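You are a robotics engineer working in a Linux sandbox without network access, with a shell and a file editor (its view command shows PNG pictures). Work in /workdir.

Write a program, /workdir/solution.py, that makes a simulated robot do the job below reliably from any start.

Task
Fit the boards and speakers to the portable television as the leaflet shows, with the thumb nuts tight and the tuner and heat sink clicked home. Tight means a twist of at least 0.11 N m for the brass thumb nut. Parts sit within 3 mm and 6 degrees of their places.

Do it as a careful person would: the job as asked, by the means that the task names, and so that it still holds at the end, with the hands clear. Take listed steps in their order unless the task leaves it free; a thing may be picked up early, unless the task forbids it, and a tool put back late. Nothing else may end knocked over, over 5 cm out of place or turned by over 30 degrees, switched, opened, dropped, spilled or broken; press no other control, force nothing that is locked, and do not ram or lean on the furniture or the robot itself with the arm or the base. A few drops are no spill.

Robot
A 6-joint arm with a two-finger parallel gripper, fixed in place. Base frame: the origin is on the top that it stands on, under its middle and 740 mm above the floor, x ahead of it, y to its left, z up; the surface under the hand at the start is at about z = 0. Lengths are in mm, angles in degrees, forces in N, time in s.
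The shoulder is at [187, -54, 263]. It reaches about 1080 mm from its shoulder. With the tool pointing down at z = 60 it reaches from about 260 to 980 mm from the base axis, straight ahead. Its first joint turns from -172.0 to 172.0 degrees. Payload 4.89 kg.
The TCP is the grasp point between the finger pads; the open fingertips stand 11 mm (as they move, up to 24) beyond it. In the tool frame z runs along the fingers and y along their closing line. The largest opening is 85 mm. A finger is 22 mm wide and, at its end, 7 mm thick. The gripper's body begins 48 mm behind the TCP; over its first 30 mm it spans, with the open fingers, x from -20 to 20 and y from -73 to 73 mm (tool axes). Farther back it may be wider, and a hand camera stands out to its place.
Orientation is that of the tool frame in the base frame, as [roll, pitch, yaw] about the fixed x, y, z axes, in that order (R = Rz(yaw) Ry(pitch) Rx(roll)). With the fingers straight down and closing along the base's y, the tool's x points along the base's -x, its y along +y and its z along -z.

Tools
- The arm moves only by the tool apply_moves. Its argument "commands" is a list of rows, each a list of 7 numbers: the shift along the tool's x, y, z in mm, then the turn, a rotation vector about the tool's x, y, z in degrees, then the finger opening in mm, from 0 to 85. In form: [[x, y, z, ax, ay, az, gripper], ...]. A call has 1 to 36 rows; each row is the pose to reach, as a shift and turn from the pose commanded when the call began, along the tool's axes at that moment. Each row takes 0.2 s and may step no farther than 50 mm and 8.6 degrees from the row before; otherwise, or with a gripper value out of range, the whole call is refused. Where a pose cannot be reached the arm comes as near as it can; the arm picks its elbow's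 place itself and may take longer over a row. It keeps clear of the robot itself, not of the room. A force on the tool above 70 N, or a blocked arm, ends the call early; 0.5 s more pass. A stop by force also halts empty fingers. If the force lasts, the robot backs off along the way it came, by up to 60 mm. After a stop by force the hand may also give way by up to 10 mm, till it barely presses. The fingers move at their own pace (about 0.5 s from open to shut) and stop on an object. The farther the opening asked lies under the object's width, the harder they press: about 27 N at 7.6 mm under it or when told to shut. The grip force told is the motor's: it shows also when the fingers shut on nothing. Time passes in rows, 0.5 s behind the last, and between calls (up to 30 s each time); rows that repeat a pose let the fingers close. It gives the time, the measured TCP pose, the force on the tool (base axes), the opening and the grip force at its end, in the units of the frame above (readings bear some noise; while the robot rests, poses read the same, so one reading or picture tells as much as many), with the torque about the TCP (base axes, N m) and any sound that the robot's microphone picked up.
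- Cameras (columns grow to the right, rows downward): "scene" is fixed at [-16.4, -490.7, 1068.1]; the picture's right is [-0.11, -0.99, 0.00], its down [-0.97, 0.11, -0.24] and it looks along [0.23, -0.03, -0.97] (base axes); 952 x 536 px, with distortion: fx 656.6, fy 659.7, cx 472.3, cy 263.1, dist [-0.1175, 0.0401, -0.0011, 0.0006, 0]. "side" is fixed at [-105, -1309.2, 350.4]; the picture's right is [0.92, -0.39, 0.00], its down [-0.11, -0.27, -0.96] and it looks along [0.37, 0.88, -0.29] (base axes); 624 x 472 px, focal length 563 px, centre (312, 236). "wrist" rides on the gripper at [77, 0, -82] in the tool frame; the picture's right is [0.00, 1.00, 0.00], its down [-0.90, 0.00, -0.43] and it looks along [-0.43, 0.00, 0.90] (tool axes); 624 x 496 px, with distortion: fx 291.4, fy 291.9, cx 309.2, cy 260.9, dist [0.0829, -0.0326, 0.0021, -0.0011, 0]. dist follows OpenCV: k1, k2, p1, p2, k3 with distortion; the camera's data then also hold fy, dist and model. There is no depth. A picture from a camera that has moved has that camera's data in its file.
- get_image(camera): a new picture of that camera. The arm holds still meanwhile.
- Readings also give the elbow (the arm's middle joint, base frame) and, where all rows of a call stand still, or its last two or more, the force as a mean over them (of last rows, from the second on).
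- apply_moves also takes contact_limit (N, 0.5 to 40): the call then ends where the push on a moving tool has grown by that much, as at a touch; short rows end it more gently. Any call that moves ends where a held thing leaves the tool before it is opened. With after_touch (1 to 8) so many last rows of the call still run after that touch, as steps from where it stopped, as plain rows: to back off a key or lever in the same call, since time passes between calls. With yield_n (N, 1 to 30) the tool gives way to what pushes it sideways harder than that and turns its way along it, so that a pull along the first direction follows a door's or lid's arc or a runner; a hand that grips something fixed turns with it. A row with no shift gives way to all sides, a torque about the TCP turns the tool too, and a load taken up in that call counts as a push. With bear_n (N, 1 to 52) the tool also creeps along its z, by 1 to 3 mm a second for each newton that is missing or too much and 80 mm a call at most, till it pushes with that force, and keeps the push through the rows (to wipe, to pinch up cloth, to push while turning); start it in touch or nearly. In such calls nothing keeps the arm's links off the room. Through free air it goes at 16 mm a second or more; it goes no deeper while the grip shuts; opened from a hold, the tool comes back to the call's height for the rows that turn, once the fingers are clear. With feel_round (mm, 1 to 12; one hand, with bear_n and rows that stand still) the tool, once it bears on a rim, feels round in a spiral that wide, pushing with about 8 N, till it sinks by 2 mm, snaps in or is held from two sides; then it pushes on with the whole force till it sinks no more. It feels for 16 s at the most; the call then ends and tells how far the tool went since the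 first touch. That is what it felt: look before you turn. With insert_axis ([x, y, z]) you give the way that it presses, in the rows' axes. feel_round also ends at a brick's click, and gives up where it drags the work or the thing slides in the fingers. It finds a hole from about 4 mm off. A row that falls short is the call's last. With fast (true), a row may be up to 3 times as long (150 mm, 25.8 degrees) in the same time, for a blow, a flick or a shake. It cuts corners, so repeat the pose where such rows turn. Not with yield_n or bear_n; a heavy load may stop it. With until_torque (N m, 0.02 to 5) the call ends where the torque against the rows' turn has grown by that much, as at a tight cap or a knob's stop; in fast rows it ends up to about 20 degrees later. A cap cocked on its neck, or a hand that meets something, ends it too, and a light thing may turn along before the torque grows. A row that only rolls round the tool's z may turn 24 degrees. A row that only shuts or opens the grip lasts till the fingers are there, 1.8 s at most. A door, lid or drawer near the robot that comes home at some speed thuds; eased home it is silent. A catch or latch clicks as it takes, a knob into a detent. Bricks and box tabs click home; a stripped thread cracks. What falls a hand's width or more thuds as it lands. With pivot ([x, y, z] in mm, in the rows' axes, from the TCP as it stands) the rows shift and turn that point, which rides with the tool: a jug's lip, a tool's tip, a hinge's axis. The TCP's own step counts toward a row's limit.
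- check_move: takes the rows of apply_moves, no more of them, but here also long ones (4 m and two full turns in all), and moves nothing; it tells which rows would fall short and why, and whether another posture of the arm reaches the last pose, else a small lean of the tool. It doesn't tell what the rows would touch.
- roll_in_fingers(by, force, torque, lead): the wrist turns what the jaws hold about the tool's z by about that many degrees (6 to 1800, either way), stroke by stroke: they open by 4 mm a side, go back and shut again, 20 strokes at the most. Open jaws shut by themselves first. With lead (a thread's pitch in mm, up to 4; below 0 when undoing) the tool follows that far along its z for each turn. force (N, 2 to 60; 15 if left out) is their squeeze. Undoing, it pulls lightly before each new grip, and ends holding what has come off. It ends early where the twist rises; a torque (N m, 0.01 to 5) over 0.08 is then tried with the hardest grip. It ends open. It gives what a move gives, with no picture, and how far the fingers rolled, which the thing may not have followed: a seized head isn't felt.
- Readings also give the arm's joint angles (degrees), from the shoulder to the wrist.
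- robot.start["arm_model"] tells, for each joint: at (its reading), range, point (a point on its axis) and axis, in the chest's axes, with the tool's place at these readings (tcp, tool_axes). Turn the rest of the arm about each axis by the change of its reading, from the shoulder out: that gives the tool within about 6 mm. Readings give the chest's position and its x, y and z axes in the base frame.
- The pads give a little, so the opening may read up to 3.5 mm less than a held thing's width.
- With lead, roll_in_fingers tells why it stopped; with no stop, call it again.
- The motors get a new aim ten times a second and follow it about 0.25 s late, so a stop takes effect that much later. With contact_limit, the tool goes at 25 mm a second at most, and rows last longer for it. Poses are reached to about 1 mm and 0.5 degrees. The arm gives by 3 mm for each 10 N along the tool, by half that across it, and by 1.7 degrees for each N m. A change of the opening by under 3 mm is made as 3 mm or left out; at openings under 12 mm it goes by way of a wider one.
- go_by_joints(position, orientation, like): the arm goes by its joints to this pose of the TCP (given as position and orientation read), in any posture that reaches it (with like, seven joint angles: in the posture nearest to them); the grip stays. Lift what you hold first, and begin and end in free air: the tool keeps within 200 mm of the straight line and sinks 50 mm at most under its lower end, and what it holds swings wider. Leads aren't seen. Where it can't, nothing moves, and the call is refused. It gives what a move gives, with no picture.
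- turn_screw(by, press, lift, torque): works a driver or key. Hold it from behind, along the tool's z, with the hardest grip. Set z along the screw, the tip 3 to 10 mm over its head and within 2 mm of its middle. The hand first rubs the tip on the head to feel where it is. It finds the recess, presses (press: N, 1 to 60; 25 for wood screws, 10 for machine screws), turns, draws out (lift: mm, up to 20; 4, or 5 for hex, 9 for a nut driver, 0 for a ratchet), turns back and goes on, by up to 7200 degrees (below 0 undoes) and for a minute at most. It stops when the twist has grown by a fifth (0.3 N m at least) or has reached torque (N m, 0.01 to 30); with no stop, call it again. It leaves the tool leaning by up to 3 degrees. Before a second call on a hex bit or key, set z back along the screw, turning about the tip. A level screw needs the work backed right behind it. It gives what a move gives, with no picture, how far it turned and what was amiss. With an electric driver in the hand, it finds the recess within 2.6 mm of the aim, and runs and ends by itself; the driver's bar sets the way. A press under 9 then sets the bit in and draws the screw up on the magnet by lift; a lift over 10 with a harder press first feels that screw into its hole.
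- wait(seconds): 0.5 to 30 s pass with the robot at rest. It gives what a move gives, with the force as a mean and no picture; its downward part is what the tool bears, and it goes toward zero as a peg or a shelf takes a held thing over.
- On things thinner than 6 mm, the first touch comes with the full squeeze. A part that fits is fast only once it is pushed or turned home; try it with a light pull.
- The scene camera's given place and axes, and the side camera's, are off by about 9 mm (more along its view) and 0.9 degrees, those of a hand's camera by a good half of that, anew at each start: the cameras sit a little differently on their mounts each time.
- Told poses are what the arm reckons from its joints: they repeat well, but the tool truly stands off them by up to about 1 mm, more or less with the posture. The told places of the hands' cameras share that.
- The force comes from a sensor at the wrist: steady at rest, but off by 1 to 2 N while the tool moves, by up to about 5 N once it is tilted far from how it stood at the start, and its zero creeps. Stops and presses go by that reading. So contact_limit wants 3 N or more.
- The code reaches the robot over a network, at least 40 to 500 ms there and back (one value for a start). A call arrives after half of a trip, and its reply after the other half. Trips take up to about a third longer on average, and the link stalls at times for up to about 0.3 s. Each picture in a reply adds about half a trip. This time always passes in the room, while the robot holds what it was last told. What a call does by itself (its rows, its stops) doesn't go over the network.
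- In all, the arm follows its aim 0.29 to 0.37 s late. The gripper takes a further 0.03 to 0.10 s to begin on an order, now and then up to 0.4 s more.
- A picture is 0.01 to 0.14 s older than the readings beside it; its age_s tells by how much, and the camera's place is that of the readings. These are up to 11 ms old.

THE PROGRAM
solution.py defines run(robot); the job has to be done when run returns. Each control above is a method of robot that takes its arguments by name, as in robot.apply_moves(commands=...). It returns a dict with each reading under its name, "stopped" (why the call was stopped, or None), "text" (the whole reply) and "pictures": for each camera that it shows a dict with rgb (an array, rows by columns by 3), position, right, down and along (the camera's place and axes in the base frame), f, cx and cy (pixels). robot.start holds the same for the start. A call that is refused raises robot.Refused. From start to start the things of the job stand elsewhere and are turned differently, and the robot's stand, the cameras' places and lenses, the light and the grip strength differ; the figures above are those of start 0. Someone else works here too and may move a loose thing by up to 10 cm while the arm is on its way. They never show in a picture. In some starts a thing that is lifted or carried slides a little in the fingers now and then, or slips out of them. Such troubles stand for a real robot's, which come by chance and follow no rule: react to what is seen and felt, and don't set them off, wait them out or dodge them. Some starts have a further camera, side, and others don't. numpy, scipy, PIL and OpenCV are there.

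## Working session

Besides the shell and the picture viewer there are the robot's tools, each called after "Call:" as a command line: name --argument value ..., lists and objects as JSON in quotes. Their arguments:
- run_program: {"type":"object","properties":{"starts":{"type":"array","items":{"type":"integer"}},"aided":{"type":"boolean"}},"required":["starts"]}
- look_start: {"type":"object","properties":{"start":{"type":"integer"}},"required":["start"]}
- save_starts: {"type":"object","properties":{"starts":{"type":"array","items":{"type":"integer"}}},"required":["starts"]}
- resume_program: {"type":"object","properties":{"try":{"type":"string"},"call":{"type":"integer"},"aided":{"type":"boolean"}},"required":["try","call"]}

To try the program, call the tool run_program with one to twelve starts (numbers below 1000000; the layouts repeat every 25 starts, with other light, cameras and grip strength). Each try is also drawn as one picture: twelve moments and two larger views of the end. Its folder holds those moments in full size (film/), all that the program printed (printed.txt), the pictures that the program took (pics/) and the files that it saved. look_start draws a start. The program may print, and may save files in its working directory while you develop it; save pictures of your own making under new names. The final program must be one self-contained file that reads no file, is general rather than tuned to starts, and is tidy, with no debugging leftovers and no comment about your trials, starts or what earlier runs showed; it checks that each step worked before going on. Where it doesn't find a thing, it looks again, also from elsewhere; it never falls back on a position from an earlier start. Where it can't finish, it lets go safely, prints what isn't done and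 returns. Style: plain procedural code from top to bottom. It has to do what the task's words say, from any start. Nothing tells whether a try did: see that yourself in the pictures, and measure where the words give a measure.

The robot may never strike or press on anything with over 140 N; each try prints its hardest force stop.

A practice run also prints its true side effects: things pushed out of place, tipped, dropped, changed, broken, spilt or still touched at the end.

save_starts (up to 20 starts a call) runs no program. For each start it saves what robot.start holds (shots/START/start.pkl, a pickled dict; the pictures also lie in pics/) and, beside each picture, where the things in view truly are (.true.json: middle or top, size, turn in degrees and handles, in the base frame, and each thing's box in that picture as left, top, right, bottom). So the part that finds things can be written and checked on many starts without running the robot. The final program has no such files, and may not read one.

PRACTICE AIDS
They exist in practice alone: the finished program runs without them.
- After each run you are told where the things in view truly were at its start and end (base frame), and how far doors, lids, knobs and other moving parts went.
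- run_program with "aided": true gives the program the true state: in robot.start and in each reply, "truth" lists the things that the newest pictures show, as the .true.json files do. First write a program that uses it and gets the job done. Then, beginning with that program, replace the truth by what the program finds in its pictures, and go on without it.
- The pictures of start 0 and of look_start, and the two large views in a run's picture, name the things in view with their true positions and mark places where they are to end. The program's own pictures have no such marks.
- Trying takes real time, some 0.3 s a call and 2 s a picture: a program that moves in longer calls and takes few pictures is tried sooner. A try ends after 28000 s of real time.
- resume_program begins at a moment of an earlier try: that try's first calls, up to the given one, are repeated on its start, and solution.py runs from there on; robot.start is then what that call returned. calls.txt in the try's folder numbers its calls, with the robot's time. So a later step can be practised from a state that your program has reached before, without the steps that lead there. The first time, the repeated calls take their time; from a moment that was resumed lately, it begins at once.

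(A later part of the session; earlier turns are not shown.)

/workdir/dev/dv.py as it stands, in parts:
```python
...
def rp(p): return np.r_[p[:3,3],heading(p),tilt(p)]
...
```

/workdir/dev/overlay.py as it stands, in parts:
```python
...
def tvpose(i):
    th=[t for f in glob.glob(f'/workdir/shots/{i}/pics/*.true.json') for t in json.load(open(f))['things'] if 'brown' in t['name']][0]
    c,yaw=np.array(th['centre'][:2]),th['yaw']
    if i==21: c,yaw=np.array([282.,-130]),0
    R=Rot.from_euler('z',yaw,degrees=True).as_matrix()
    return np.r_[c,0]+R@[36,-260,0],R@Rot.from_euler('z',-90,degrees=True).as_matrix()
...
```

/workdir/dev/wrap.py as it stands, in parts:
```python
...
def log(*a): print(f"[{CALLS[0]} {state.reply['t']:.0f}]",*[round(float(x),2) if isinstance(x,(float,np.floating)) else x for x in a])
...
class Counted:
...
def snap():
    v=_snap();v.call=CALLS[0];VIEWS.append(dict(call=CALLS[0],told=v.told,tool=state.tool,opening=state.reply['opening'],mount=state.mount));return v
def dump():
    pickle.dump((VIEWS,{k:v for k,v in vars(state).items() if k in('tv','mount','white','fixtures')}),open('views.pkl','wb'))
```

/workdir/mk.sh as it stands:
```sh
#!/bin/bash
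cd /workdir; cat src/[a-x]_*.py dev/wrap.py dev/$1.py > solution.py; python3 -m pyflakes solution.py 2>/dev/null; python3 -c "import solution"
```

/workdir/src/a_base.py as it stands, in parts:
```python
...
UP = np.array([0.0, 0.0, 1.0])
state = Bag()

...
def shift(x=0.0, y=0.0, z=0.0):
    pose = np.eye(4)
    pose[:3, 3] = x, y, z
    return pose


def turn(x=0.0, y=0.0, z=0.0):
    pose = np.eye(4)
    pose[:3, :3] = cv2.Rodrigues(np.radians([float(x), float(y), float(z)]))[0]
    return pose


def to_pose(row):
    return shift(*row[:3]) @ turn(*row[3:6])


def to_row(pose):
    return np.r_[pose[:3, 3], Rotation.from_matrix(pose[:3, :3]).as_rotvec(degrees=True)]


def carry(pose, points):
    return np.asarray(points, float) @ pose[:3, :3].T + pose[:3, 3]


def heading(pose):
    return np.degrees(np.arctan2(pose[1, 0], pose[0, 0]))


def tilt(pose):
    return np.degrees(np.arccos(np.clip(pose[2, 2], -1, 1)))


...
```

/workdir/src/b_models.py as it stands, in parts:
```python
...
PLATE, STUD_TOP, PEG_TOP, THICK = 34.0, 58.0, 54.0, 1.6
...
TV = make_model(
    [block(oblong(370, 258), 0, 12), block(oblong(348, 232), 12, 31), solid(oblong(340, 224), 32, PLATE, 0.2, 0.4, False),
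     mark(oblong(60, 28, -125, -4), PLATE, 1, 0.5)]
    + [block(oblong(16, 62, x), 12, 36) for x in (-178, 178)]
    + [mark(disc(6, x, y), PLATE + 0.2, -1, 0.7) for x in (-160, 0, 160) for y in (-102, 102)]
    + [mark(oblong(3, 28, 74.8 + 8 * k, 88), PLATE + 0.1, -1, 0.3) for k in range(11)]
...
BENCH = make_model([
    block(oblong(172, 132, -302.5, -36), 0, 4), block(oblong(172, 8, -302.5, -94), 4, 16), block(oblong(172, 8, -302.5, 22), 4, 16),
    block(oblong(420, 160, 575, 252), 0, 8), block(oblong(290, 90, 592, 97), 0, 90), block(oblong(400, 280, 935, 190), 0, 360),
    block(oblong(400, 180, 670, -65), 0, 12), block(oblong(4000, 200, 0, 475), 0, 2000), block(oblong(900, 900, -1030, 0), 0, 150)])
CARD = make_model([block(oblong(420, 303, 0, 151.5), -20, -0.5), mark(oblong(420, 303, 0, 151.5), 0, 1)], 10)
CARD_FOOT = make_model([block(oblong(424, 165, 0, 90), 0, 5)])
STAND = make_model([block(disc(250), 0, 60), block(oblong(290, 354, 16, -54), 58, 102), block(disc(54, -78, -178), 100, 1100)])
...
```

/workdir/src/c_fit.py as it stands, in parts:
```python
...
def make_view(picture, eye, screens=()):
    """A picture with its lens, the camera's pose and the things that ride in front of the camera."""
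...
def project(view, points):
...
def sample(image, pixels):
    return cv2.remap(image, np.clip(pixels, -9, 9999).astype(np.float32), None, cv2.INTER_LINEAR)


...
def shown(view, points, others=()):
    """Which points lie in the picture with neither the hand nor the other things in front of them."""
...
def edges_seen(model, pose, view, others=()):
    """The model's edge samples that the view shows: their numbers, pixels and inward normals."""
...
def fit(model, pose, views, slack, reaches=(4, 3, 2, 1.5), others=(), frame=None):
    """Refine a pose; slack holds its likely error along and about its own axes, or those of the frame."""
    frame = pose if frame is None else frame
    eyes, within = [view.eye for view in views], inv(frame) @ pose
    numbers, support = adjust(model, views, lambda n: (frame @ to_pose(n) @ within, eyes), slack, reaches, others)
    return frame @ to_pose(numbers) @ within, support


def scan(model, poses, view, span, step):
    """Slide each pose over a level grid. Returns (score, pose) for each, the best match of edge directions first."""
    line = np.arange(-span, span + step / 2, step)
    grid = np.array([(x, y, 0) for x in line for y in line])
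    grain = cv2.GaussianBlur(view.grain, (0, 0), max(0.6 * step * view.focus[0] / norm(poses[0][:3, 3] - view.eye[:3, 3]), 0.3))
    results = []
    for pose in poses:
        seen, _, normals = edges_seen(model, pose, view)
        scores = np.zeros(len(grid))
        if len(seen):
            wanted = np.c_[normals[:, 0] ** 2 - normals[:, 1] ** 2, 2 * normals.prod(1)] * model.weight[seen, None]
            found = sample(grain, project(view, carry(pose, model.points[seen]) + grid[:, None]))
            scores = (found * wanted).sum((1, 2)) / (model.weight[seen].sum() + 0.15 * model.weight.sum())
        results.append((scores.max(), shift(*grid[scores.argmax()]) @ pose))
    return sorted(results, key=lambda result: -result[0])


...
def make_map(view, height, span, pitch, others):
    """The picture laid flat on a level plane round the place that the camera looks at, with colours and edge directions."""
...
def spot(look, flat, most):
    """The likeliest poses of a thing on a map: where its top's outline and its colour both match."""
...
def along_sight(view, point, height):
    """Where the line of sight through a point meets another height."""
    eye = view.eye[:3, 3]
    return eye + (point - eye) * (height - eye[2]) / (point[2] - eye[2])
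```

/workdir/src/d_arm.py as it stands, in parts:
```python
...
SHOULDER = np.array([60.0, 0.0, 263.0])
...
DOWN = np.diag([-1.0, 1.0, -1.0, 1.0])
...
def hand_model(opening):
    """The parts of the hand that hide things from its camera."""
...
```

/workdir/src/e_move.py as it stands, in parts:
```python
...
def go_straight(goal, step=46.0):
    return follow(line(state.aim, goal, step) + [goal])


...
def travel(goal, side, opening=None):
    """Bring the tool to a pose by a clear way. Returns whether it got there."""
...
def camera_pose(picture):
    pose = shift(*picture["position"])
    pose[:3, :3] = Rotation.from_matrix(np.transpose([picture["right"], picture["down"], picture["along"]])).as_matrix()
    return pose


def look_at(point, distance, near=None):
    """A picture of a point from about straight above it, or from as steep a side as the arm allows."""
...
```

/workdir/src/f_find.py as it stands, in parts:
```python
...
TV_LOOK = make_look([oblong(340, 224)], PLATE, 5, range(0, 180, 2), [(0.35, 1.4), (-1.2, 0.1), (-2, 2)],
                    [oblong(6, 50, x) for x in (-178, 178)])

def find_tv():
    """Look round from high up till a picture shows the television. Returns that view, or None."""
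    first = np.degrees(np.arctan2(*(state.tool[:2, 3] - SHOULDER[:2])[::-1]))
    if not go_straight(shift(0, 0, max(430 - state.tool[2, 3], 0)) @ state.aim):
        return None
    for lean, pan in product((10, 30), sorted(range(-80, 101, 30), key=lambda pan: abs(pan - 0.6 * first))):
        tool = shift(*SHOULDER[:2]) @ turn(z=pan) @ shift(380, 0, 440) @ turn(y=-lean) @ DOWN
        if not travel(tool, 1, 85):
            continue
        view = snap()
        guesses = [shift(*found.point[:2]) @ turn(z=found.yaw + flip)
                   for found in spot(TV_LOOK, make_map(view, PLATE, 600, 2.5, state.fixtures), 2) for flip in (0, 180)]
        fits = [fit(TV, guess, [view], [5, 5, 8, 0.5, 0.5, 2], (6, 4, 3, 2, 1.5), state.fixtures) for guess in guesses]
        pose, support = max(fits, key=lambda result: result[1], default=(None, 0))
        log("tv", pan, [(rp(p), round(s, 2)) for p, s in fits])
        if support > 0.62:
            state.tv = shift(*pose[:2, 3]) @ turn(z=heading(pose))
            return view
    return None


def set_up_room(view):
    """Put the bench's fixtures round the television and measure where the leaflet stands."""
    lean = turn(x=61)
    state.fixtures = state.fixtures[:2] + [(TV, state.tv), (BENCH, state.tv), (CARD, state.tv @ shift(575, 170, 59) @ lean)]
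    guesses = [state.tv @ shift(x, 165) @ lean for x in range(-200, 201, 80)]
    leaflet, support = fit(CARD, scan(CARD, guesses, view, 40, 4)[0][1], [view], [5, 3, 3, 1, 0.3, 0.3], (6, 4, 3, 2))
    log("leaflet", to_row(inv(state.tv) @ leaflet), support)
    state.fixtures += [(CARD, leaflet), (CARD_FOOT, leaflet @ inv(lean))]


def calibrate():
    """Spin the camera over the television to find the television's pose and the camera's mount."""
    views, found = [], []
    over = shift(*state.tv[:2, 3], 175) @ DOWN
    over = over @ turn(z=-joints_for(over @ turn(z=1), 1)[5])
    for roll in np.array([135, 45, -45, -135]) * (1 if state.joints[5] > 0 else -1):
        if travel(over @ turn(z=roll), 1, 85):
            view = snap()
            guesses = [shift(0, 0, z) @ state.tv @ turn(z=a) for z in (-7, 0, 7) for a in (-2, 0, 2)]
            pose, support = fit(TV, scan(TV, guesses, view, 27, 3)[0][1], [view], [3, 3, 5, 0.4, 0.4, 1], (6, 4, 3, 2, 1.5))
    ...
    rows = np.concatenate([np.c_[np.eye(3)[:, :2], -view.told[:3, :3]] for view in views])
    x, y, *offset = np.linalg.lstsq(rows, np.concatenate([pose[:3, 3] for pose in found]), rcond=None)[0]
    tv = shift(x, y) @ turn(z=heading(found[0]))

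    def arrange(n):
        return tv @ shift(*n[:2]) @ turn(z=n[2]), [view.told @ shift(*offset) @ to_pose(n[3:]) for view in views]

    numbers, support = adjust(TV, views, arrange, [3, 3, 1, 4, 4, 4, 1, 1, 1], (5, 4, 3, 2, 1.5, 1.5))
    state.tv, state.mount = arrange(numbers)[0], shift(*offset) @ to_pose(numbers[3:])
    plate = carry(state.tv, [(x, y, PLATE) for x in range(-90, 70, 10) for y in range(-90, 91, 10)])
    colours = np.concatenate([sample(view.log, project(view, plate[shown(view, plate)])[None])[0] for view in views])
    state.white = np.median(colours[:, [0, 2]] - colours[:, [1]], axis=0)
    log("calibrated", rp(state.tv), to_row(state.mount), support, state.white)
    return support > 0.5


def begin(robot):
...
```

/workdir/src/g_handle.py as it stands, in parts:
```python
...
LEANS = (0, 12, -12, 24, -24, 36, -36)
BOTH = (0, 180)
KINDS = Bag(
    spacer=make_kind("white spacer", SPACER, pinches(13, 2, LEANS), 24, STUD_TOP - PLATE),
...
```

```bash
cd /workdir && cat runs/015_start121/calls.txt; cat runs/015_start121/printed.txt; python3 -c "
import pickle
for i in range(25):
    s=pickle.load(open(f'shots/{i}/start.pkl','rb'));print(i,s['position'],s['orientation'],s['joint angles'],list(s['pictures']))
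"
python3 - <<'E'
import cv2,glob,numpy as np
fs=sorted(glob.glob('/workdir/runs/015_start111/pics/*wrist.png'))[1:5]+sorted(glob.glob('/workdir/runs/015_start112/pics/*wrist.png'))[1:3]
ims=[cv2.imread(f) for f in fs]
cv2.imwrite('/workdir/pics/a.png',np.vstack([np.hstack(ims[:3]),np.hstack(ims[3:6])]))
E
```

```text
1 1.0 s apply_moves
NO TV
0 [-43.1, -589.2, 353.2] [-180.0, 0.0, -179.9] [-112.9, 13.5, 0.0, 88.4, 102.0, 90.0, -112.9] ['scene', 'wrist', 'side']
1 [425.1, 96.9, 345.0] [-180.0, 0.0, -180.0] [-5.9, -17.9, 0.0, 119.7, 101.8, 90.0, -5.9] ['scene', 'wrist', 'side']
2 [371.5, -372.5, 328.5] [-180.0, 0.0, -180.0] [-66.1, -1.0, 0.0, 108.4, 107.4, 90.0, -66.1] ['scene', 'wrist', 'side']
3 [152.0, -622.2, 281.0] [180.0, 0.0, 180.0] [-93.9, 20.3, 0.0, 90.4, 110.7, 90.0, -93.9] ['scene', 'wrist', 'side']
4 [325.7, -306.0, 310.7] [180.0, 0.0, -179.9] [-68.3, -12.1, 0.0, 120.8, 108.7, 90.0, -68.4] ['scene', 'wrist', 'side']
5 [121.8, -587.9, 366.9] [180.0, 0.0, 180.0] [-97.1, 12.2, 0.0, 88.0, 100.2, 90.0, -97.1] ['scene', 'wrist', 'side']
6 [405.9, -481.5, 318.6] [-180.0, 0.0, 180.0] [-67.4, 14.0, 0.0, 93.1, 107.0, 90.0, -67.4] ['scene', 'wrist', 'side']
7 [-39.9, -559.0, 344.4] [-180.0, 0.0, -180.0] [-113.8, 9.7, 0.0, 94.4, 104.1, 90.0, -113.8] ['scene', 'wrist', 'side']
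8 [472.5, -306.3, 338.1] [-180.0, 0.1, -179.9] [-51.8, 2.5, 0.0, 103.5, 106.1, 89.9, -51.8] ['scene', 'wrist', 'side']
9 [361.2, -296.6, 367.0] [-180.0, 0.0, 180.0] [-63.0, -11.5, 0.0, 111.9, 100.4, 90.0, -63.0] ['scene', 'wrist', 'side']
10 [191.2, -393.7, 353.4] [179.9, 0.0, -179.9] [-90.4, -12.3, 0.0, 114.4, 102.1, 90.0, -90.4] ['scene', 'wrist', 'side']
11 [444.3, -11.6, 301.0] [180.0, 0.1, -180.0] [-22.1, -15.0, 0.0, 124.5, 109.6, 90.0, -22.1] ['scene', 'wrist', 'side']
12 [469.0, -192.9, 293.9] [-180.0, 0.0, -180.0] [-42.5, -4.0, 0.0, 116.7, 112.7, 90.0, -42.5] ['scene', 'wrist', 'side']
13 [224.7, -495.3, 276.8] [179.9, 0.0, 179.9] [-86.5, 6.7, 0.0, 108.3, 115.0, 90.0, -86.4] ['scene', 'wrist', 'side']
14 [563.3, 152.5, 366.0] [180.0, 0.1, 179.9] [2.1, 3.3, 0.0, 98.4, 101.8, 90.0, 2.2] ['scene', 'wrist', 'side']
15 [539.6, -64.4, 309.8] [180.0, 0.0, 180.0] [-23.7, -0.4, 0.0, 110.7, 110.4, 90.0, -23.7] ['scene', 'wrist', 'side']
16 [511.1, -303.7, 285.5] [180.0, 0.0, -179.9] [-48.2, 9.0, 0.0, 104.3, 113.4, 90.0, -48.3] ['scene', 'wrist', 'side']
17 [434.2, -389.2, 286.8] [-179.9, 0.0, -179.9] [-60.5, 8.5, 0.0, 104.8, 113.4, 90.0, -60.5] ['scene', 'wrist', 'side']
18 [373.9, 308.1, 302.4] [-180.0, 0.0, -180.0] [26.7, -6.3, 0.0, 117.4, 111.1, 90.0, 26.7] ['scene', 'wrist', 'side']
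19 [602.3, -81.1, 330.1] [180.0, 0.0, 180.0] [-22.7, 7.6, 0.0, 99.0, 106.6, 90.0, -22.6] ['scene', 'wrist', 'side']
20 [-29.6, -559.8, 273.3] [-180.0, 0.0, -179.9] [-112.8, 12.8, 0.0, 101.7, 114.4, 90.1, -112.8] ['scene', 'wrist', 'side']
21 [-131.6, -764.7, 239.6] [180.0, 0.0, -180.0] [-113.9, 43.9, 0.0, 59.0, 103.0, 90.0, -113.8] ['scene', 'wrist', 'side']
22 [315.5, -335.6, 325.2] [-180.0, 0.0, -180.0] [-71.3, -10.2, 0.0, 117.1, 107.0, 90.0, -71.3] ['scene', 'wrist', 'side']
23 [460.9, -358.3, 263.7] [180.0, 0.0, 180.0] [-56.2, 9.6, 0.0, 107.1, 116.7, 90.0, -56.2] ['scene', 'wrist', 'side']
24 [124.6, -575.4, 293.4] [-180.0, 0.0, 180.0] [-97.0, 13.3, 0.0, 97.9, 111.1, 90.0, -97.0] ['scene', 'wrist', 'side']
```

View /workdir/pics/a.png

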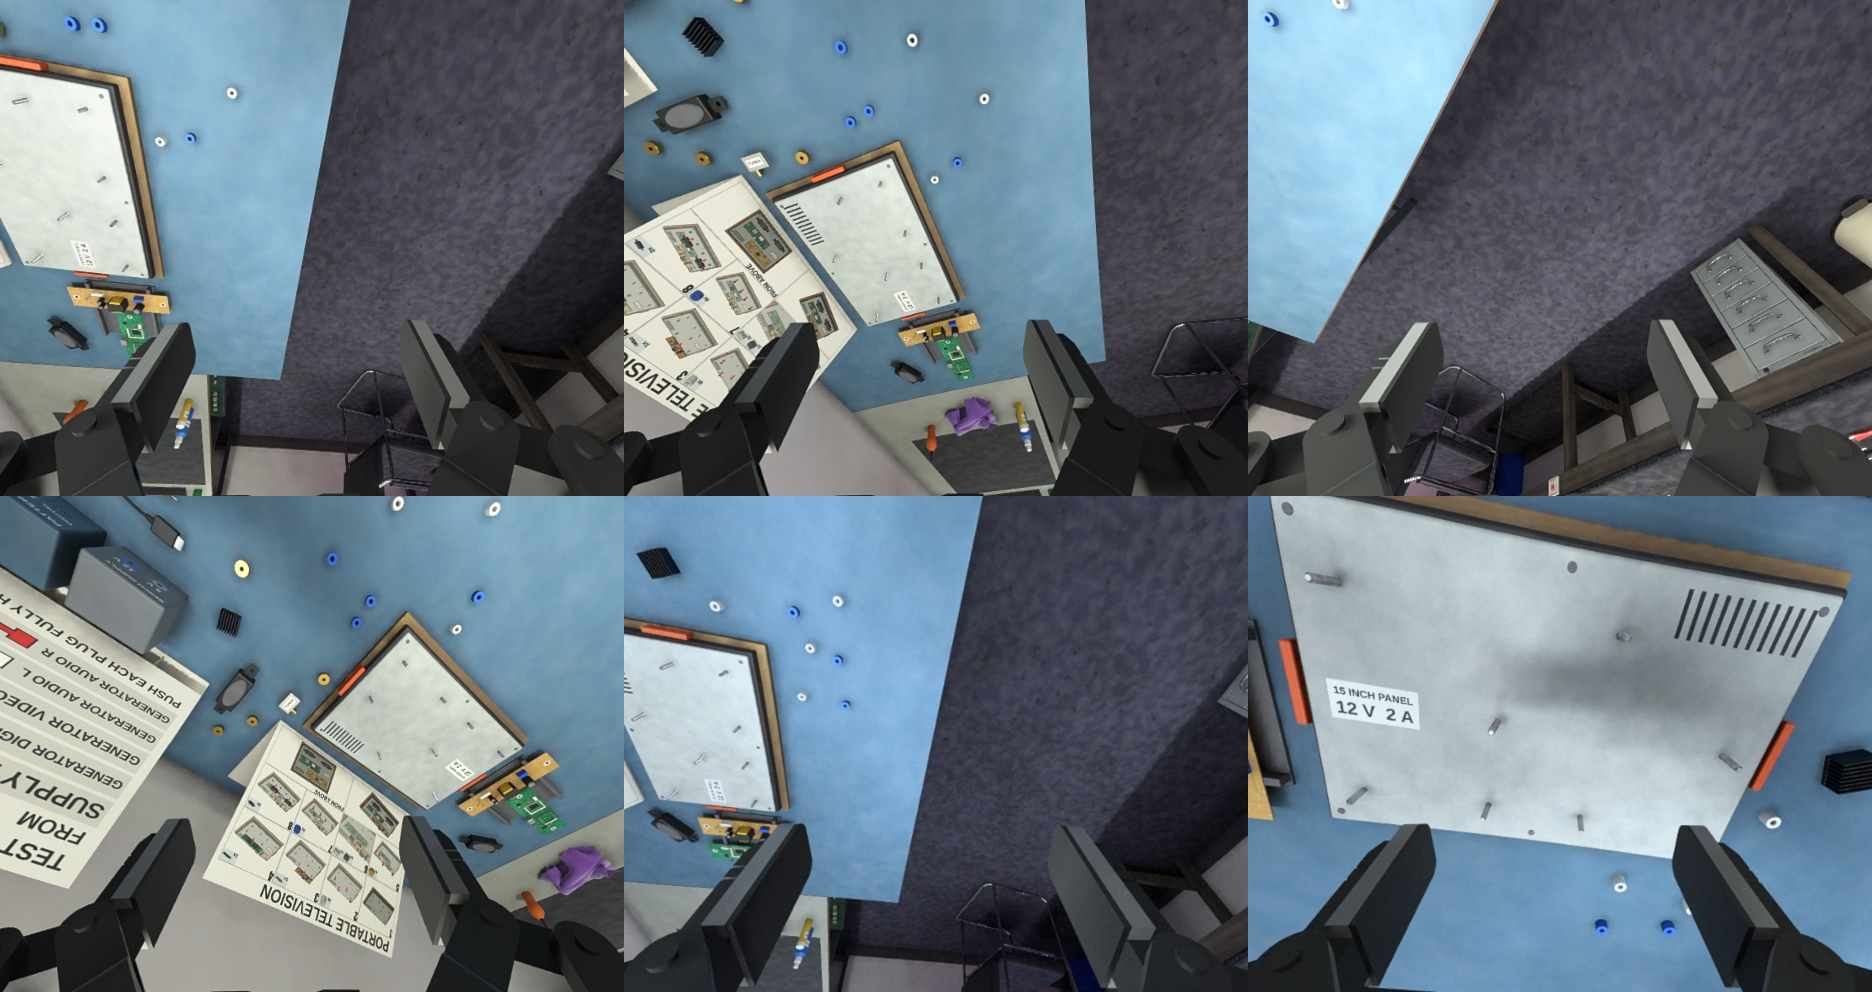

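```bash
cd /workdir && cat >> dev/dv.py <<'E'
def loadrun(run):
    d=glob.glob(f'/workdir/runs/{run}')[0];V,S=pickle.load(open(d+'/views.pkl','rb'));vars(state).update(S);state.parts=[];state.held=None
    fs=[f for f in sorted(glob.glob(d+'/pics/*_wrist.png')) if not f.endswith('000_wrist.png')];vs=[]
    assert len(fs)==len(V),(len(fs),len(V))
    for f,o in zip(fs,V):
        c=json.load(open(f[:-3]+'json'));c['rgb']=cv2.imread(f)[:,:,::-1]
        v=make_view(c,o['told']@S['mount'],[(hand_model(o['opening']),o['tool'])]);v.told=o['told'];v.tool=o['tool'];v.call=o['call'];v.file=f;vs.append(v)
    return vs
E
cat runs/015_start111/pics/004_wrist.json | head -c 600; cat > dev/u1.py <<'E'
exec(open('/workdir/dev/dv.py').read())
import time
vs=loadrun('015_start111')
for v in vs:
    t=time.time()
    for found in spot(TV_LOOK, make_map(v, PLATE, 600, 2.5, state.fixtures), 2):
        out=[]
        for flip in (0,180):
            g=shift(*found.point[:2])@turn(z=found.yaw+flip)
            gs=[shift(*(along_sight(v,found.point,PLATE+z)-PLATE*UP))@turn(z=found.yaw+flip+a) for z in (-10,0,10) for a in (-2,0,2)]
            sc,p=scan(TV,gs,v,20,2.5)[0]
            p,s=fit(TV,p,[v],[5,5,8,.5,.5,2],(4,3,2,1.5),state.fixtures)
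            out.append((round(sc,2),rp(p),round(s,2)))
        print(v.call,round(found.score,2),found.point,out)
    print(time.time()-t)
E
python3 dev/u1.py
```

```text
{"position": [345.6, 50.9, 506.3], "right": [-0.1734, 0.9848, 0.0023], "down": [0.8021, 0.1399, 0.5806], "along": [0.5715, 0.1025, -0.8141], "f": 291.4, "cx": 309.2, "cy": 260.9, "fy": 291.9, "dist": [0.0829, -0.0326, 0.0021, -0.0011, 0], "model": "radial", "age_s": 0.038}4 0.42 [ 605.64 -310.19   34.  ] [(np.float64(0.11), array([ 614.72, -322.74,   -7.15,    0.85,    0.22]), np.float64(0.41)), (np.float64(0.22), array([ 614.34, -322.34,   -6.25, -179.2 ,    0.32]), np.float64(0.84))]
1.2118349075317383
7 0.6 [ 600.41 -315.59   34.  ] [(np.float64(0.14), array([ 608.83, -320.46,   -9.51,    0.78,    0.48]), np.float64(0.51)), (np.float64(0.29), array([ 607.87, -320.06,   -7.93, -179.29,    0.67]), np.float64(0.9))]
1.3904118537902832
0.9715213775634766
13 0.74 [ 591.83 -312.42   34.  ] [(np.float64(0.14), array([ 605.36, -315.55,   -9.95,    0.66,    0.57]), np.float64(0.49)), (np.float64(0.31), array([ 604.35, -315.53,   -8.62, -179.33,    0.74]), np.float64(0.91))]
13 0.08 [ 941.83 -347.42   34.  ] [(np.float64(0.08), array([ 932.32, -362.72,    8.28,  170.15,    0.31]), np.float64(0.37)), (np.float64(0.1), array([ 964.17, -357.36,  -12.08,  -10.14,    0.52]), np.float64(0.3))]
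1.793724775314331
17 0.15 [ 608.37 -310.08   34.  ] [(np.float64(0.11), array([ 614.66, -322.96,   -3.68,    0.61,    0.46]), np.float64(0.42)), (np.float64(0.23), array([ 612.68, -321.74,   -1.  , -179.67,    0.72]), np.float64(0.8))]
1.0481915473937988
20 0.59 [ 597.51 -314.23   34.  ] [(np.float64(0.13), array([ 608.7 , -322.32,   -7.17,    0.62,    0.64]), np.float64(0.51)), (np.float64(0.29), array([ 608.05, -322.07,   -6.21, -179.47,    0.78]), np.float64(0.9))]
1.4269628524780273
0.9437012672424316
26 0.75 [ 591.28 -313.49   34.  ] [(np.float64(0.14), array([ 605.18, -317.68,   -9.34,    0.57,    0.65]), np.float64(0.48)), (np.float64(0.31), array([ 603.67, -317.61,   -7.63, -179.46,    0.88]), np.float64(0.9))]
26 0.08 [ 241.28 -348.49   34.  ] [(np.float64(0.08), array([ 250.41, -339.85,   14.3 ,    4.45,    0.09]), np.float64(0.21)), (np.float64(0.05), array([ 240.72, -349.48,   11.13, -176.17,    0.03]), np.float64(0.13))]
1.7286338806152344
0.8340640068054199
```

```bash
cd /workdir && cat dev/overlay.py dev/t9.py
```

```text
import sys; sys.path.insert(0,'/workdir/dev')
from meas import *
import json,glob
def tvpose(i):
    th=[t for f in glob.glob(f'/workdir/shots/{i}/pics/*.true.json') for t in json.load(open(f))['things'] if 'brown' in t['name']][0]
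    c,yaw=np.array(th['centre'][:2]),th['yaw']
    if i==21: c,yaw=np.array([282.,-130]),0
    R=Rot.from_euler('z',yaw,degrees=True).as_matrix()
    return np.r_[c,0]+R@[36,-260,0],R@Rot.from_euler('z',-90,degrees=True).as_matrix()
def box(lo,hi):
    c=np.array([[x,y,z] for x in (lo[0],hi[0]) for y in (lo[1],hi[1]) for z in (lo[2],hi[2])],float)
    return [(c[a],c[b]) for a in range(8) for b in range(a) if bin(a^b).count('1')==1]
def poly(*p): p=np.array(p,float);return [(p[k],p[k-1]) for k in range(len(p))]
def draw(im,c,segs,col):
    for a,b in segs:
        u=project(c,np.linspace(a,b,20))
        for k in range(19):
            if u[k,0]!=-99 and u[k+1,0]!=-99: cv2.line(im,tuple(np.round(u[k]).astype(int)),tuple(np.round(u[k+1]).astype(int)),col,1)
station=poly((-188,148,0),(232,148,0),(232,296,264),(-188,296,264))+poly((365,170,59),(365,310,322),(785,310,322),(785,170,59))+box((-170,-112,12),(170,112,34))+box((450,55,0),(540,135,85))+box((-388,-98,0),(-217,30,16))
plate=box((-125,-228,75),(158,120,100.5))
if __name__=='__main__':
    ims=[]
    for i in map(int,sys.argv[1:]):
        c=pickle.load(open(f'/workdir/shots/{i}/start.pkl','rb'))['pictures']['scene'];im=np.ascontiguousarray(c['rgb'][:,:,::-1])
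        o,R=tvpose(i)
        draw(im,c,[(o+R@a,o+R@b) for a,b in station],(0,0,255));draw(im,c,plate,(0,255,0));ims.append(im)
    cv2.imwrite('/workdir/pics/a.png',np.vstack([np.hstack(ims[k:k+2]) for k in range(0,len(ims),2)]))
from dv import *
import time
log=print;state.white=np.zeros(2);state.fixtures=[(TABLE,np.eye(4)),(STAND,np.eye(4))]
for v in oldviews('008_start0')[23:28]:
    v.eye=v.raw;t=time.time();f=spot(TV_LOOK,make_map(v,PLATE,600,2.5,state.fixtures[:2]),2);print(f,time.time()-t)
    if not f: continue
    fits=[fit(TV,shift(*f[0].point[:2])@turn(z=f[0].yaw+a),[v],[5,5,8,.5,.5,2],(6,4,3,2,1.5),state.fixtures[:2]) for a in(0,180)];print([(rp(p),s) for p,s in fits])
    p=max(fits,key=lambda a:a[1])[0];state.tv=shift(*p[:2,3])@turn(z=heading(p));set_up_room(v);print(time.time()-t)
```

```bash
cd /workdir && cat > dev/u2.py <<'E'
from overlay import tvpose
import pickle
exec(open('/workdir/dev/dv.py').read())
for i in range(25):
    c=pickle.load(open(f'/workdir/shots/{i}/start.pkl','rb'))['pictures']['scene'];v=make_view(c,camera_pose(c));o,R=tvpose(i);tv=np.eye(4);tv[:3,:3]=R;tv[:3,3]=o
    lean=turn(x=61);gs=[tv@shift(x,165)@lean for x in range(-200,201,80)]
    p,s=fit(CARD,scan(CARD,gs,v,40,4)[0][1],[v],[5,3,3,1,.3,.3],(6,4,3,2))
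    print(i,rp(tv)[[0,1,3]].round(),to_row(inv(tv)@p).round(),round(s,2))
E
cd dev; python3 u2.py
```

```text
0 [ 268. -440.  -90.] [ 20. 133.  -1.  60.  -0.  -1.] 0.98
1 [500. -51. -45.] [-21. 115.   1.  62.   1.   0.] 0.35
2 [ 318. -390.  -90.] [ 11. 156.  -1.  61.   0.   1.] 0.75
3 [ 318. -390.  -90.] [ 18. 152.   1.  60.  -1.  -0.] 0.51
4 [ 268. -290.  -90.] [ -6. 159.  -3.  59.   0.   1.] 0.85
5 [ 268. -290.  -90.] [ -5. 163.  -5.  61.  -0.   1.] 0.7
6 [ 318. -390.  -90.] [ 12. 150.  -3.  60.   0.  -0.] 0.82
7 [ 318. -390.  -90.] [-26. 198.  -0.  63.  -0.   0.] 0.57
8 [ 268. -440.  -90.] [  2. 171. -11.  59.  -1.  -0.] 0.58
9 [ 318. -440.  -90.] [-69. 164.   2.  62.   0.   0.] 0.75
10 [ 318. -440.  -90.] [-36. 198.  -1.  60.   0.  -0.] 0.56
11 [ 610. -318. -180.] [ 45. 160.   4.  61.   0.  -0.] 0.53
12 [ 710. -318. -180.] [ 10. 157.  -2.  60.  -0.  -0.] 0.97
13 [ 318. -440.  -90.] [-21. 204.   3.  60.   0.  -0.] 0.6
14 [359.  91. -45.] [-35. 216.  -1.  61.  -0.   0.] 0.61
15 [500. -51. -45.] [  1. 157.   3.  60.   1.   0.] 0.97
16 [359.  91. -45.] [-41. 180.   1.  60.   0.  -0.] 0.68
17 [ 268. -390.  -90.] [ 52. 146.   4.  60.   0.  -1.] 0.47
18 [359.  91. -45.] [-78. 154.  -5.  59.  -0.  -0.] 0.8
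19 [ 465. -157.  -45.] [ 48. 136.   1.  60.   0.  -0.] 0.48
20 [ 268. -440.  -90.] [-33. 141.  -0.  61.  -0.   0.] 0.59
21 [ 318. -390.  -90.] [-38. 191.   4.  60.   0.   0.] 0.75
22 [500. -51. -45.] [-12. 151.  -3.  60.  -0.  -0.] 0.97
23 [ 268. -440.  -90.] [  9. 157.   3.  61.   0.   0.] 0.8
24 [ 318. -440.  -90.] [ 15. 151.   1.  61.  -0.  -0.] 0.61
```

```bash
cd /workdir && python3 - <<'E'
import cv2,glob,numpy as np
fs=sorted(glob.glob('/workdir/runs/015_start110/pics/*wrist.png'))[-5:]+sorted(glob.glob('/workdir/runs/015_start112/pics/*wrist.png'))[-1:]
ims=[cv2.imread(f) for f in fs]
cv2.imwrite('/workdir/pics/a.png',np.vstack([np.hstack(ims[:3]),np.hstack(ims[3:6])]))
E
```

```text
(no output)
```

View /workdir/pics/a.png

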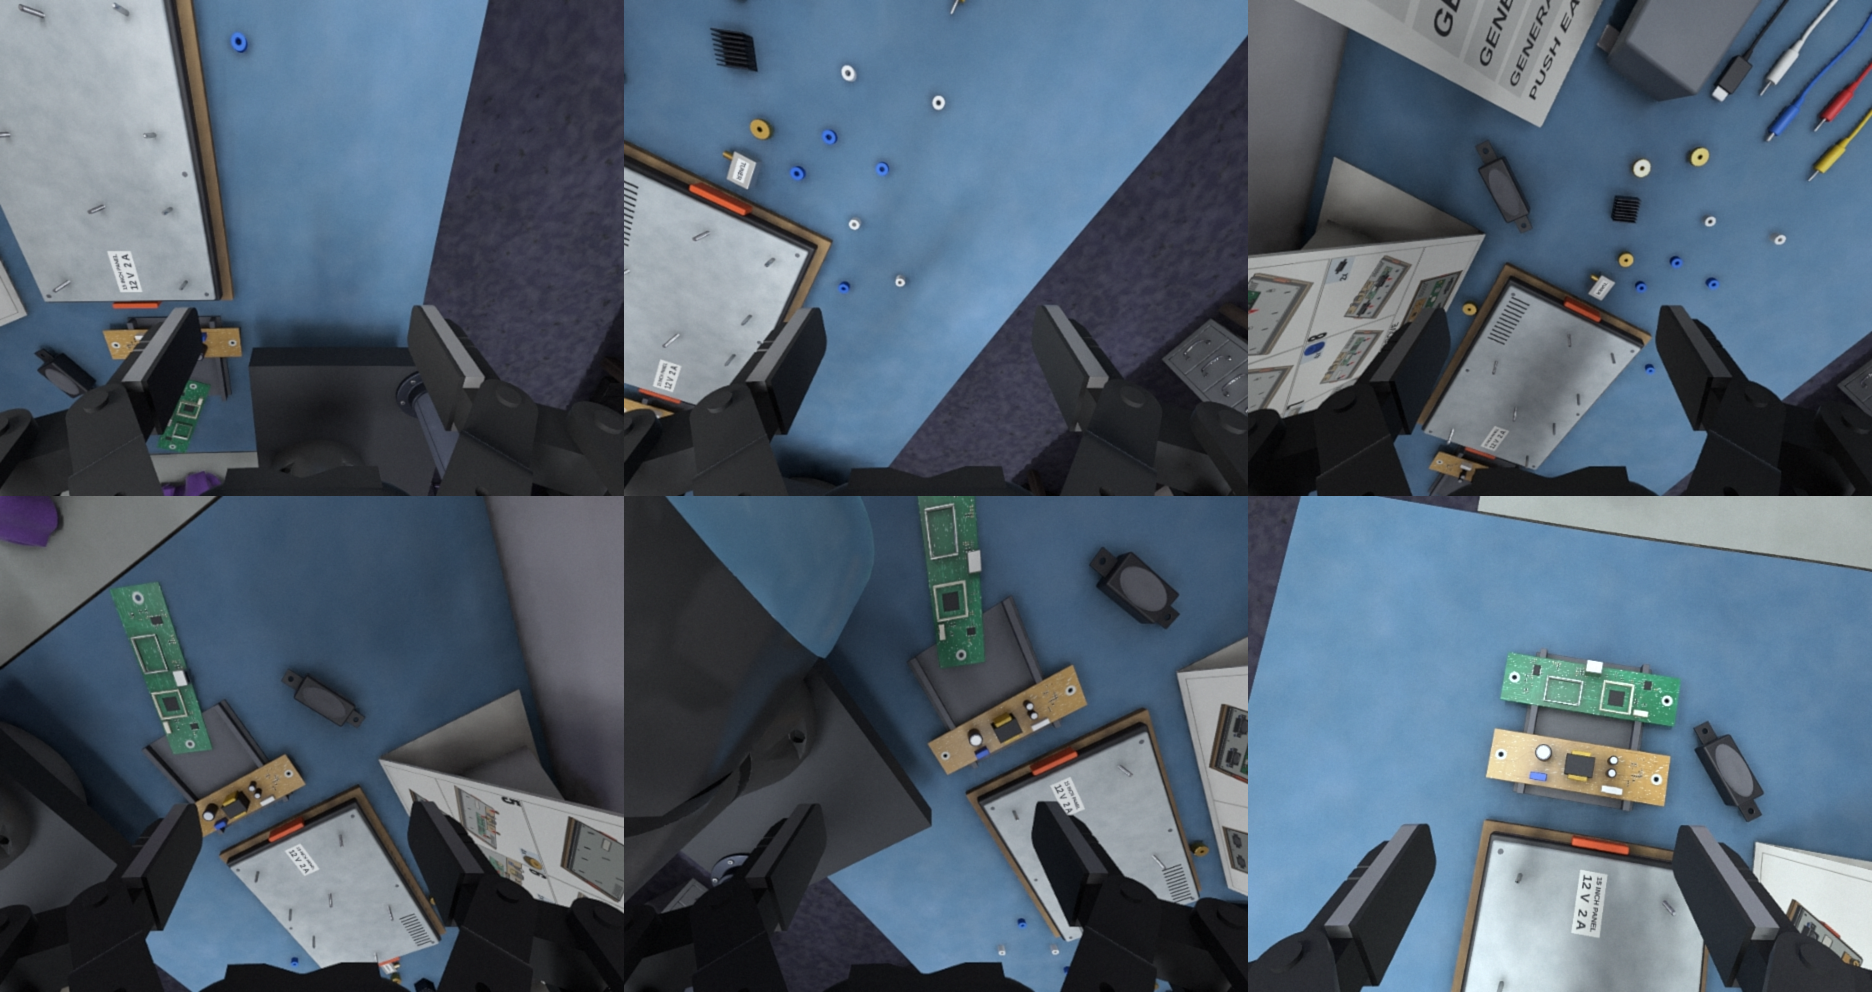

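```bash
cd /workdir && cat >> dev/dv.py <<'E'
NAMES={'white spacer':'spacer','blue bush':'bush','brass thumb nut':'nut','brown supply board':'brown','green signal board':'green','silver tuner':'tuner','black heat sink':'sink','slim speaker':'speaker'}
def truth(start):
    out=[]
    for f in glob.glob(f'/workdir/shots/{start%25}/pics/*.true.json'):
        for t in json.load(open(f))['things']:
            if t['name'] in NAMES and not any(o[0]==NAMES[t['name']] and norm(np.subtract(o[1],t['centre']))<3 for o in out): out.append((NAMES[t['name']],np.array(t['centre']),t['yaw'],t.get('tilt',0)))
    return out
E
cat > dev/u3.py <<'E'
exec(open('/workdir/dev/dv.py').read())
R={}
def ring(r): return np.array([(r*np.cos(a),r*np.sin(a)) for a in np.radians(range(0,360,30))])
P=dict(spacer=(ring(4.6),12),bush=(ring(5.2),10),nut=(ring(6.5),14),sink=(ring(9),18),tuner=(ring(7),16),speaker=(ring(9),24),brown=(np.array([(x,y) for x in(-70,70) for y in (-15,0,15)]),17.6),green=(np.array([(x,y) for x in(-65,75) for y in (-10,0,15)]),12),table=(ring(26),0))
for run in ['014_start104','015_start110','015_start112','015_start114','015_start119']:
    vs=loadrun(run);T=truth(int(run[9:]))
    T+=[('table',)+t[1:] for t in T if t[0]=='bush']
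    for v in vs[1:]:
        flat=make_map(v,13,330,4,state.fixtures);usual=np.median(sample(v.log,project(v,flat.points)).mean(2)[flat.visible>.5])
        for k,c,yaw,_ in T:
            pts,h=P[k];p=carry(shift(*c[:2])@turn(z=yaw),np.c_[pts,np.full(len(pts),h)])
            if not shown(v,p,state.fixtures).all() or norm(c[:2]-v.eye[:2,3])>v.eye[2,3]*.9: continue
            l=np.median(sample(v.log,project(v,p)[None])[0],0);R.setdefault(k,[]).append([l[0]-l[1]-state.white[0],l[2]-l[1]-state.white[1],l.mean()-usual])
for k,a in R.items(): print(k,len(a),*[np.percentile(np.array(a)[:,j],[0,10,50,90,100]) for j in range(3)])
E
python3 dev/u3.py
```

```text
nut 37 [-0.02  0.02  0.18  0.23  0.25] [-0.63 -0.6  -0.52 -0.05  0.02] [-0.17 -0.12  0.16  0.65  0.74]
spacer 35 [-0.05 -0.04 -0.01  0.02  0.03] [-0.05 -0.02  0.03  0.08  0.1 ] [0.28 0.36 0.51 0.66 0.72]
bush 39 [-0.51 -0.46 -0.43 -0.4  -0.39] [0.41 0.46 0.51 0.56 0.57] [-0.18 -0.11  0.05  0.15  0.24]
table 36 [-0.26 -0.25 -0.24 -0.22 -0.22] [0.16 0.17 0.18 0.19 0.19] [-0.21 -0.04  0.08  0.19  0.24]
brown 7 [0.18 0.19 0.2  0.24 0.24] [-0.38 -0.37 -0.34 -0.3  -0.28] [0.19 0.23 0.32 0.44 0.54]
green 7 [-0.53 -0.5  -0.44 -0.39 -0.32] [-0.29 -0.26 -0.21 -0.19 -0.15] [-0.21 -0.2   0.13  0.22  0.28]
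speaker 12 [0.02 0.02 0.03 0.03 0.03] [0.04 0.04 0.04 0.05 0.05] [-0.3  -0.21 -0.12 -0.05 -0.03]
```

```bash
cd /workdir && python3 - <<'E'
import re
s=open('src/f_find.py').read()
a=s.index('def find_tv');b=s.index('def calibrate')
s=s[:a]+'''def find_tv():
    """Look round from high up till a picture shows the television. Returns whether it was found."""
    outward = state.tool[:2, 3] - SHOULDER[:2]
    go_straight(shift(*outward * min(560 / norm(outward) - 1, 0), max(430 - state.tool[2, 3], 0)) @ state.aim)
    first = np.degrees(np.arctan2(outward[1], outward[0]))
    for lean, pan in product((10, 30), sorted(range(-80, 101, 30), key=lambda pan: abs(pan - 0.6 * first))):
        if not travel(shift(*SHOULDER[:2]) @ turn(z=pan) @ shift(380, 0, 440) @ turn(y=-lean) @ DOWN, 1, 85):
            continue
        view, fits = snap(), []
        for found, flip in product(spot(TV_LOOK, make_map(view, PLATE, 600, 2.5, state.fixtures), 2), BOTH):
            guesses = [shift(*along_sight(view, found.point, PLATE + z) - PLATE * UP) @ turn(z=found.yaw + flip + angle)
                       for z in (-10, 0, 10) for angle in (-2, 0, 2)]
            fits.append(fit(TV, scan(TV, guesses, view, 20, 2.5)[0][1], [view], [5, 5, 8, 0.5, 0.5, 2], others=state.fixtures))
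        pose, support = best_of(fits)
        log("tv", pan, [round(s, 2) for p, s in fits])
        if support > 0.65:
            place_room(shift(*pose[:2, 3]) @ turn(z=heading(pose)))
            return True
    return False


def place_room(tv, leaflet=None):
    """Put the bench's fixtures round the television. Till the leaflet is measured, it gets a wide berth."""
    cards = [tv @ shift(x, 150) @ LEAN for x in (-70, 70)] if leaflet is None else [leaflet]
    state.tv = tv
    state.fixtures = state.fixtures[:2] + [(TV, tv), (BENCH, tv), (CARD, tv @ shift(575, 170, 59) @ LEAN)]
    state.fixtures += [(CARD, card) for card in cards] + [(CARD_FOOT, card @ inv(LEAN)) for card in cards]


def find_leaflet():
    """Measure where the leaflet stands. Returns the view that showed it, or None."""
    for x in (0, 150, -150):
        view = look_at(carry(state.tv, (x, 90, 0)), 450)
        if view:
            guesses = [state.tv @ shift(x, 165) @ LEAN for x in (-80, 0, 80)]
            leaflet, support = fit(CARD, scan(CARD, guesses, view, 40, 4)[0][1], [view], [5, 3, 3, 1, 0.3, 0.3], (6, 4, 3, 2))
            log("leaflet", to_row(inv(state.tv) @ leaflet), support, len(edges_seen(CARD, leaflet, view)[0]))
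            if support > 0.7:
                place_room(state.tv, leaflet)
                return view
    return None


'''+s[b:]
s=s.replace("    state.tv, state.mount = arrange(numbers)[0], shift(*offset) @ to_pose(numbers[3:])\n","    state.mount = shift(*offset) @ to_pose(numbers[3:])\n    place_room(arrange(numbers)[0])\n")
open('src/f_find.py','w').write(s)
s=open('src/b_models.py').read()
s=s.replace("CARD_FOOT =","LEAN = turn(x=61)\nCARD_FOOT =")
open('src/b_models.py','w').write(s)
s=open('src/a_base.py').read()
s=s.replace("state = Bag()","BOTH = (0, 180)\nstate = Bag()")
open('src/a_base.py','w').write(s)
s=open('src/c_fit.py').read()
s=s.replace('''def scan(model''','''def best_of(fits):
    return max(fits, key=lambda result: result[1], default=(None, 0.0))


def scan(model''')
open('src/c_fit.py','w').write(s)
s=open('src/g_handle.py').read()
s=s.replace("BOTH = (0, 180)\n","")
open('src/g_handle.py','w').write(s)
E
cat > dev/m4.py <<'E'
def run(robot):
    robot=Counted(robot);begin(robot)
    if not find_tv(): print('NO TV');dump();return
    if not calibrate(): print('NO CAL')
    if not find_leaflet(): print('NO LEAFLET')
    spots=[carry(state.tv,[x,y,0]) for x,y in ((-370,150),(-370,-80),(0,-240),(330,-200),(330,130))]
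    while spots:
        spots.sort(key=lambda p:norm(p[:2]-state.tool[:2,3]));p=spots.pop(0);r=look_at(p,380);log('survey',carry(inv(state.tv),p),r is not None,state.side,tilt(state.tool@DOWN))
    dump()
E
./mk.sh m4
```

```text
(no output)
```

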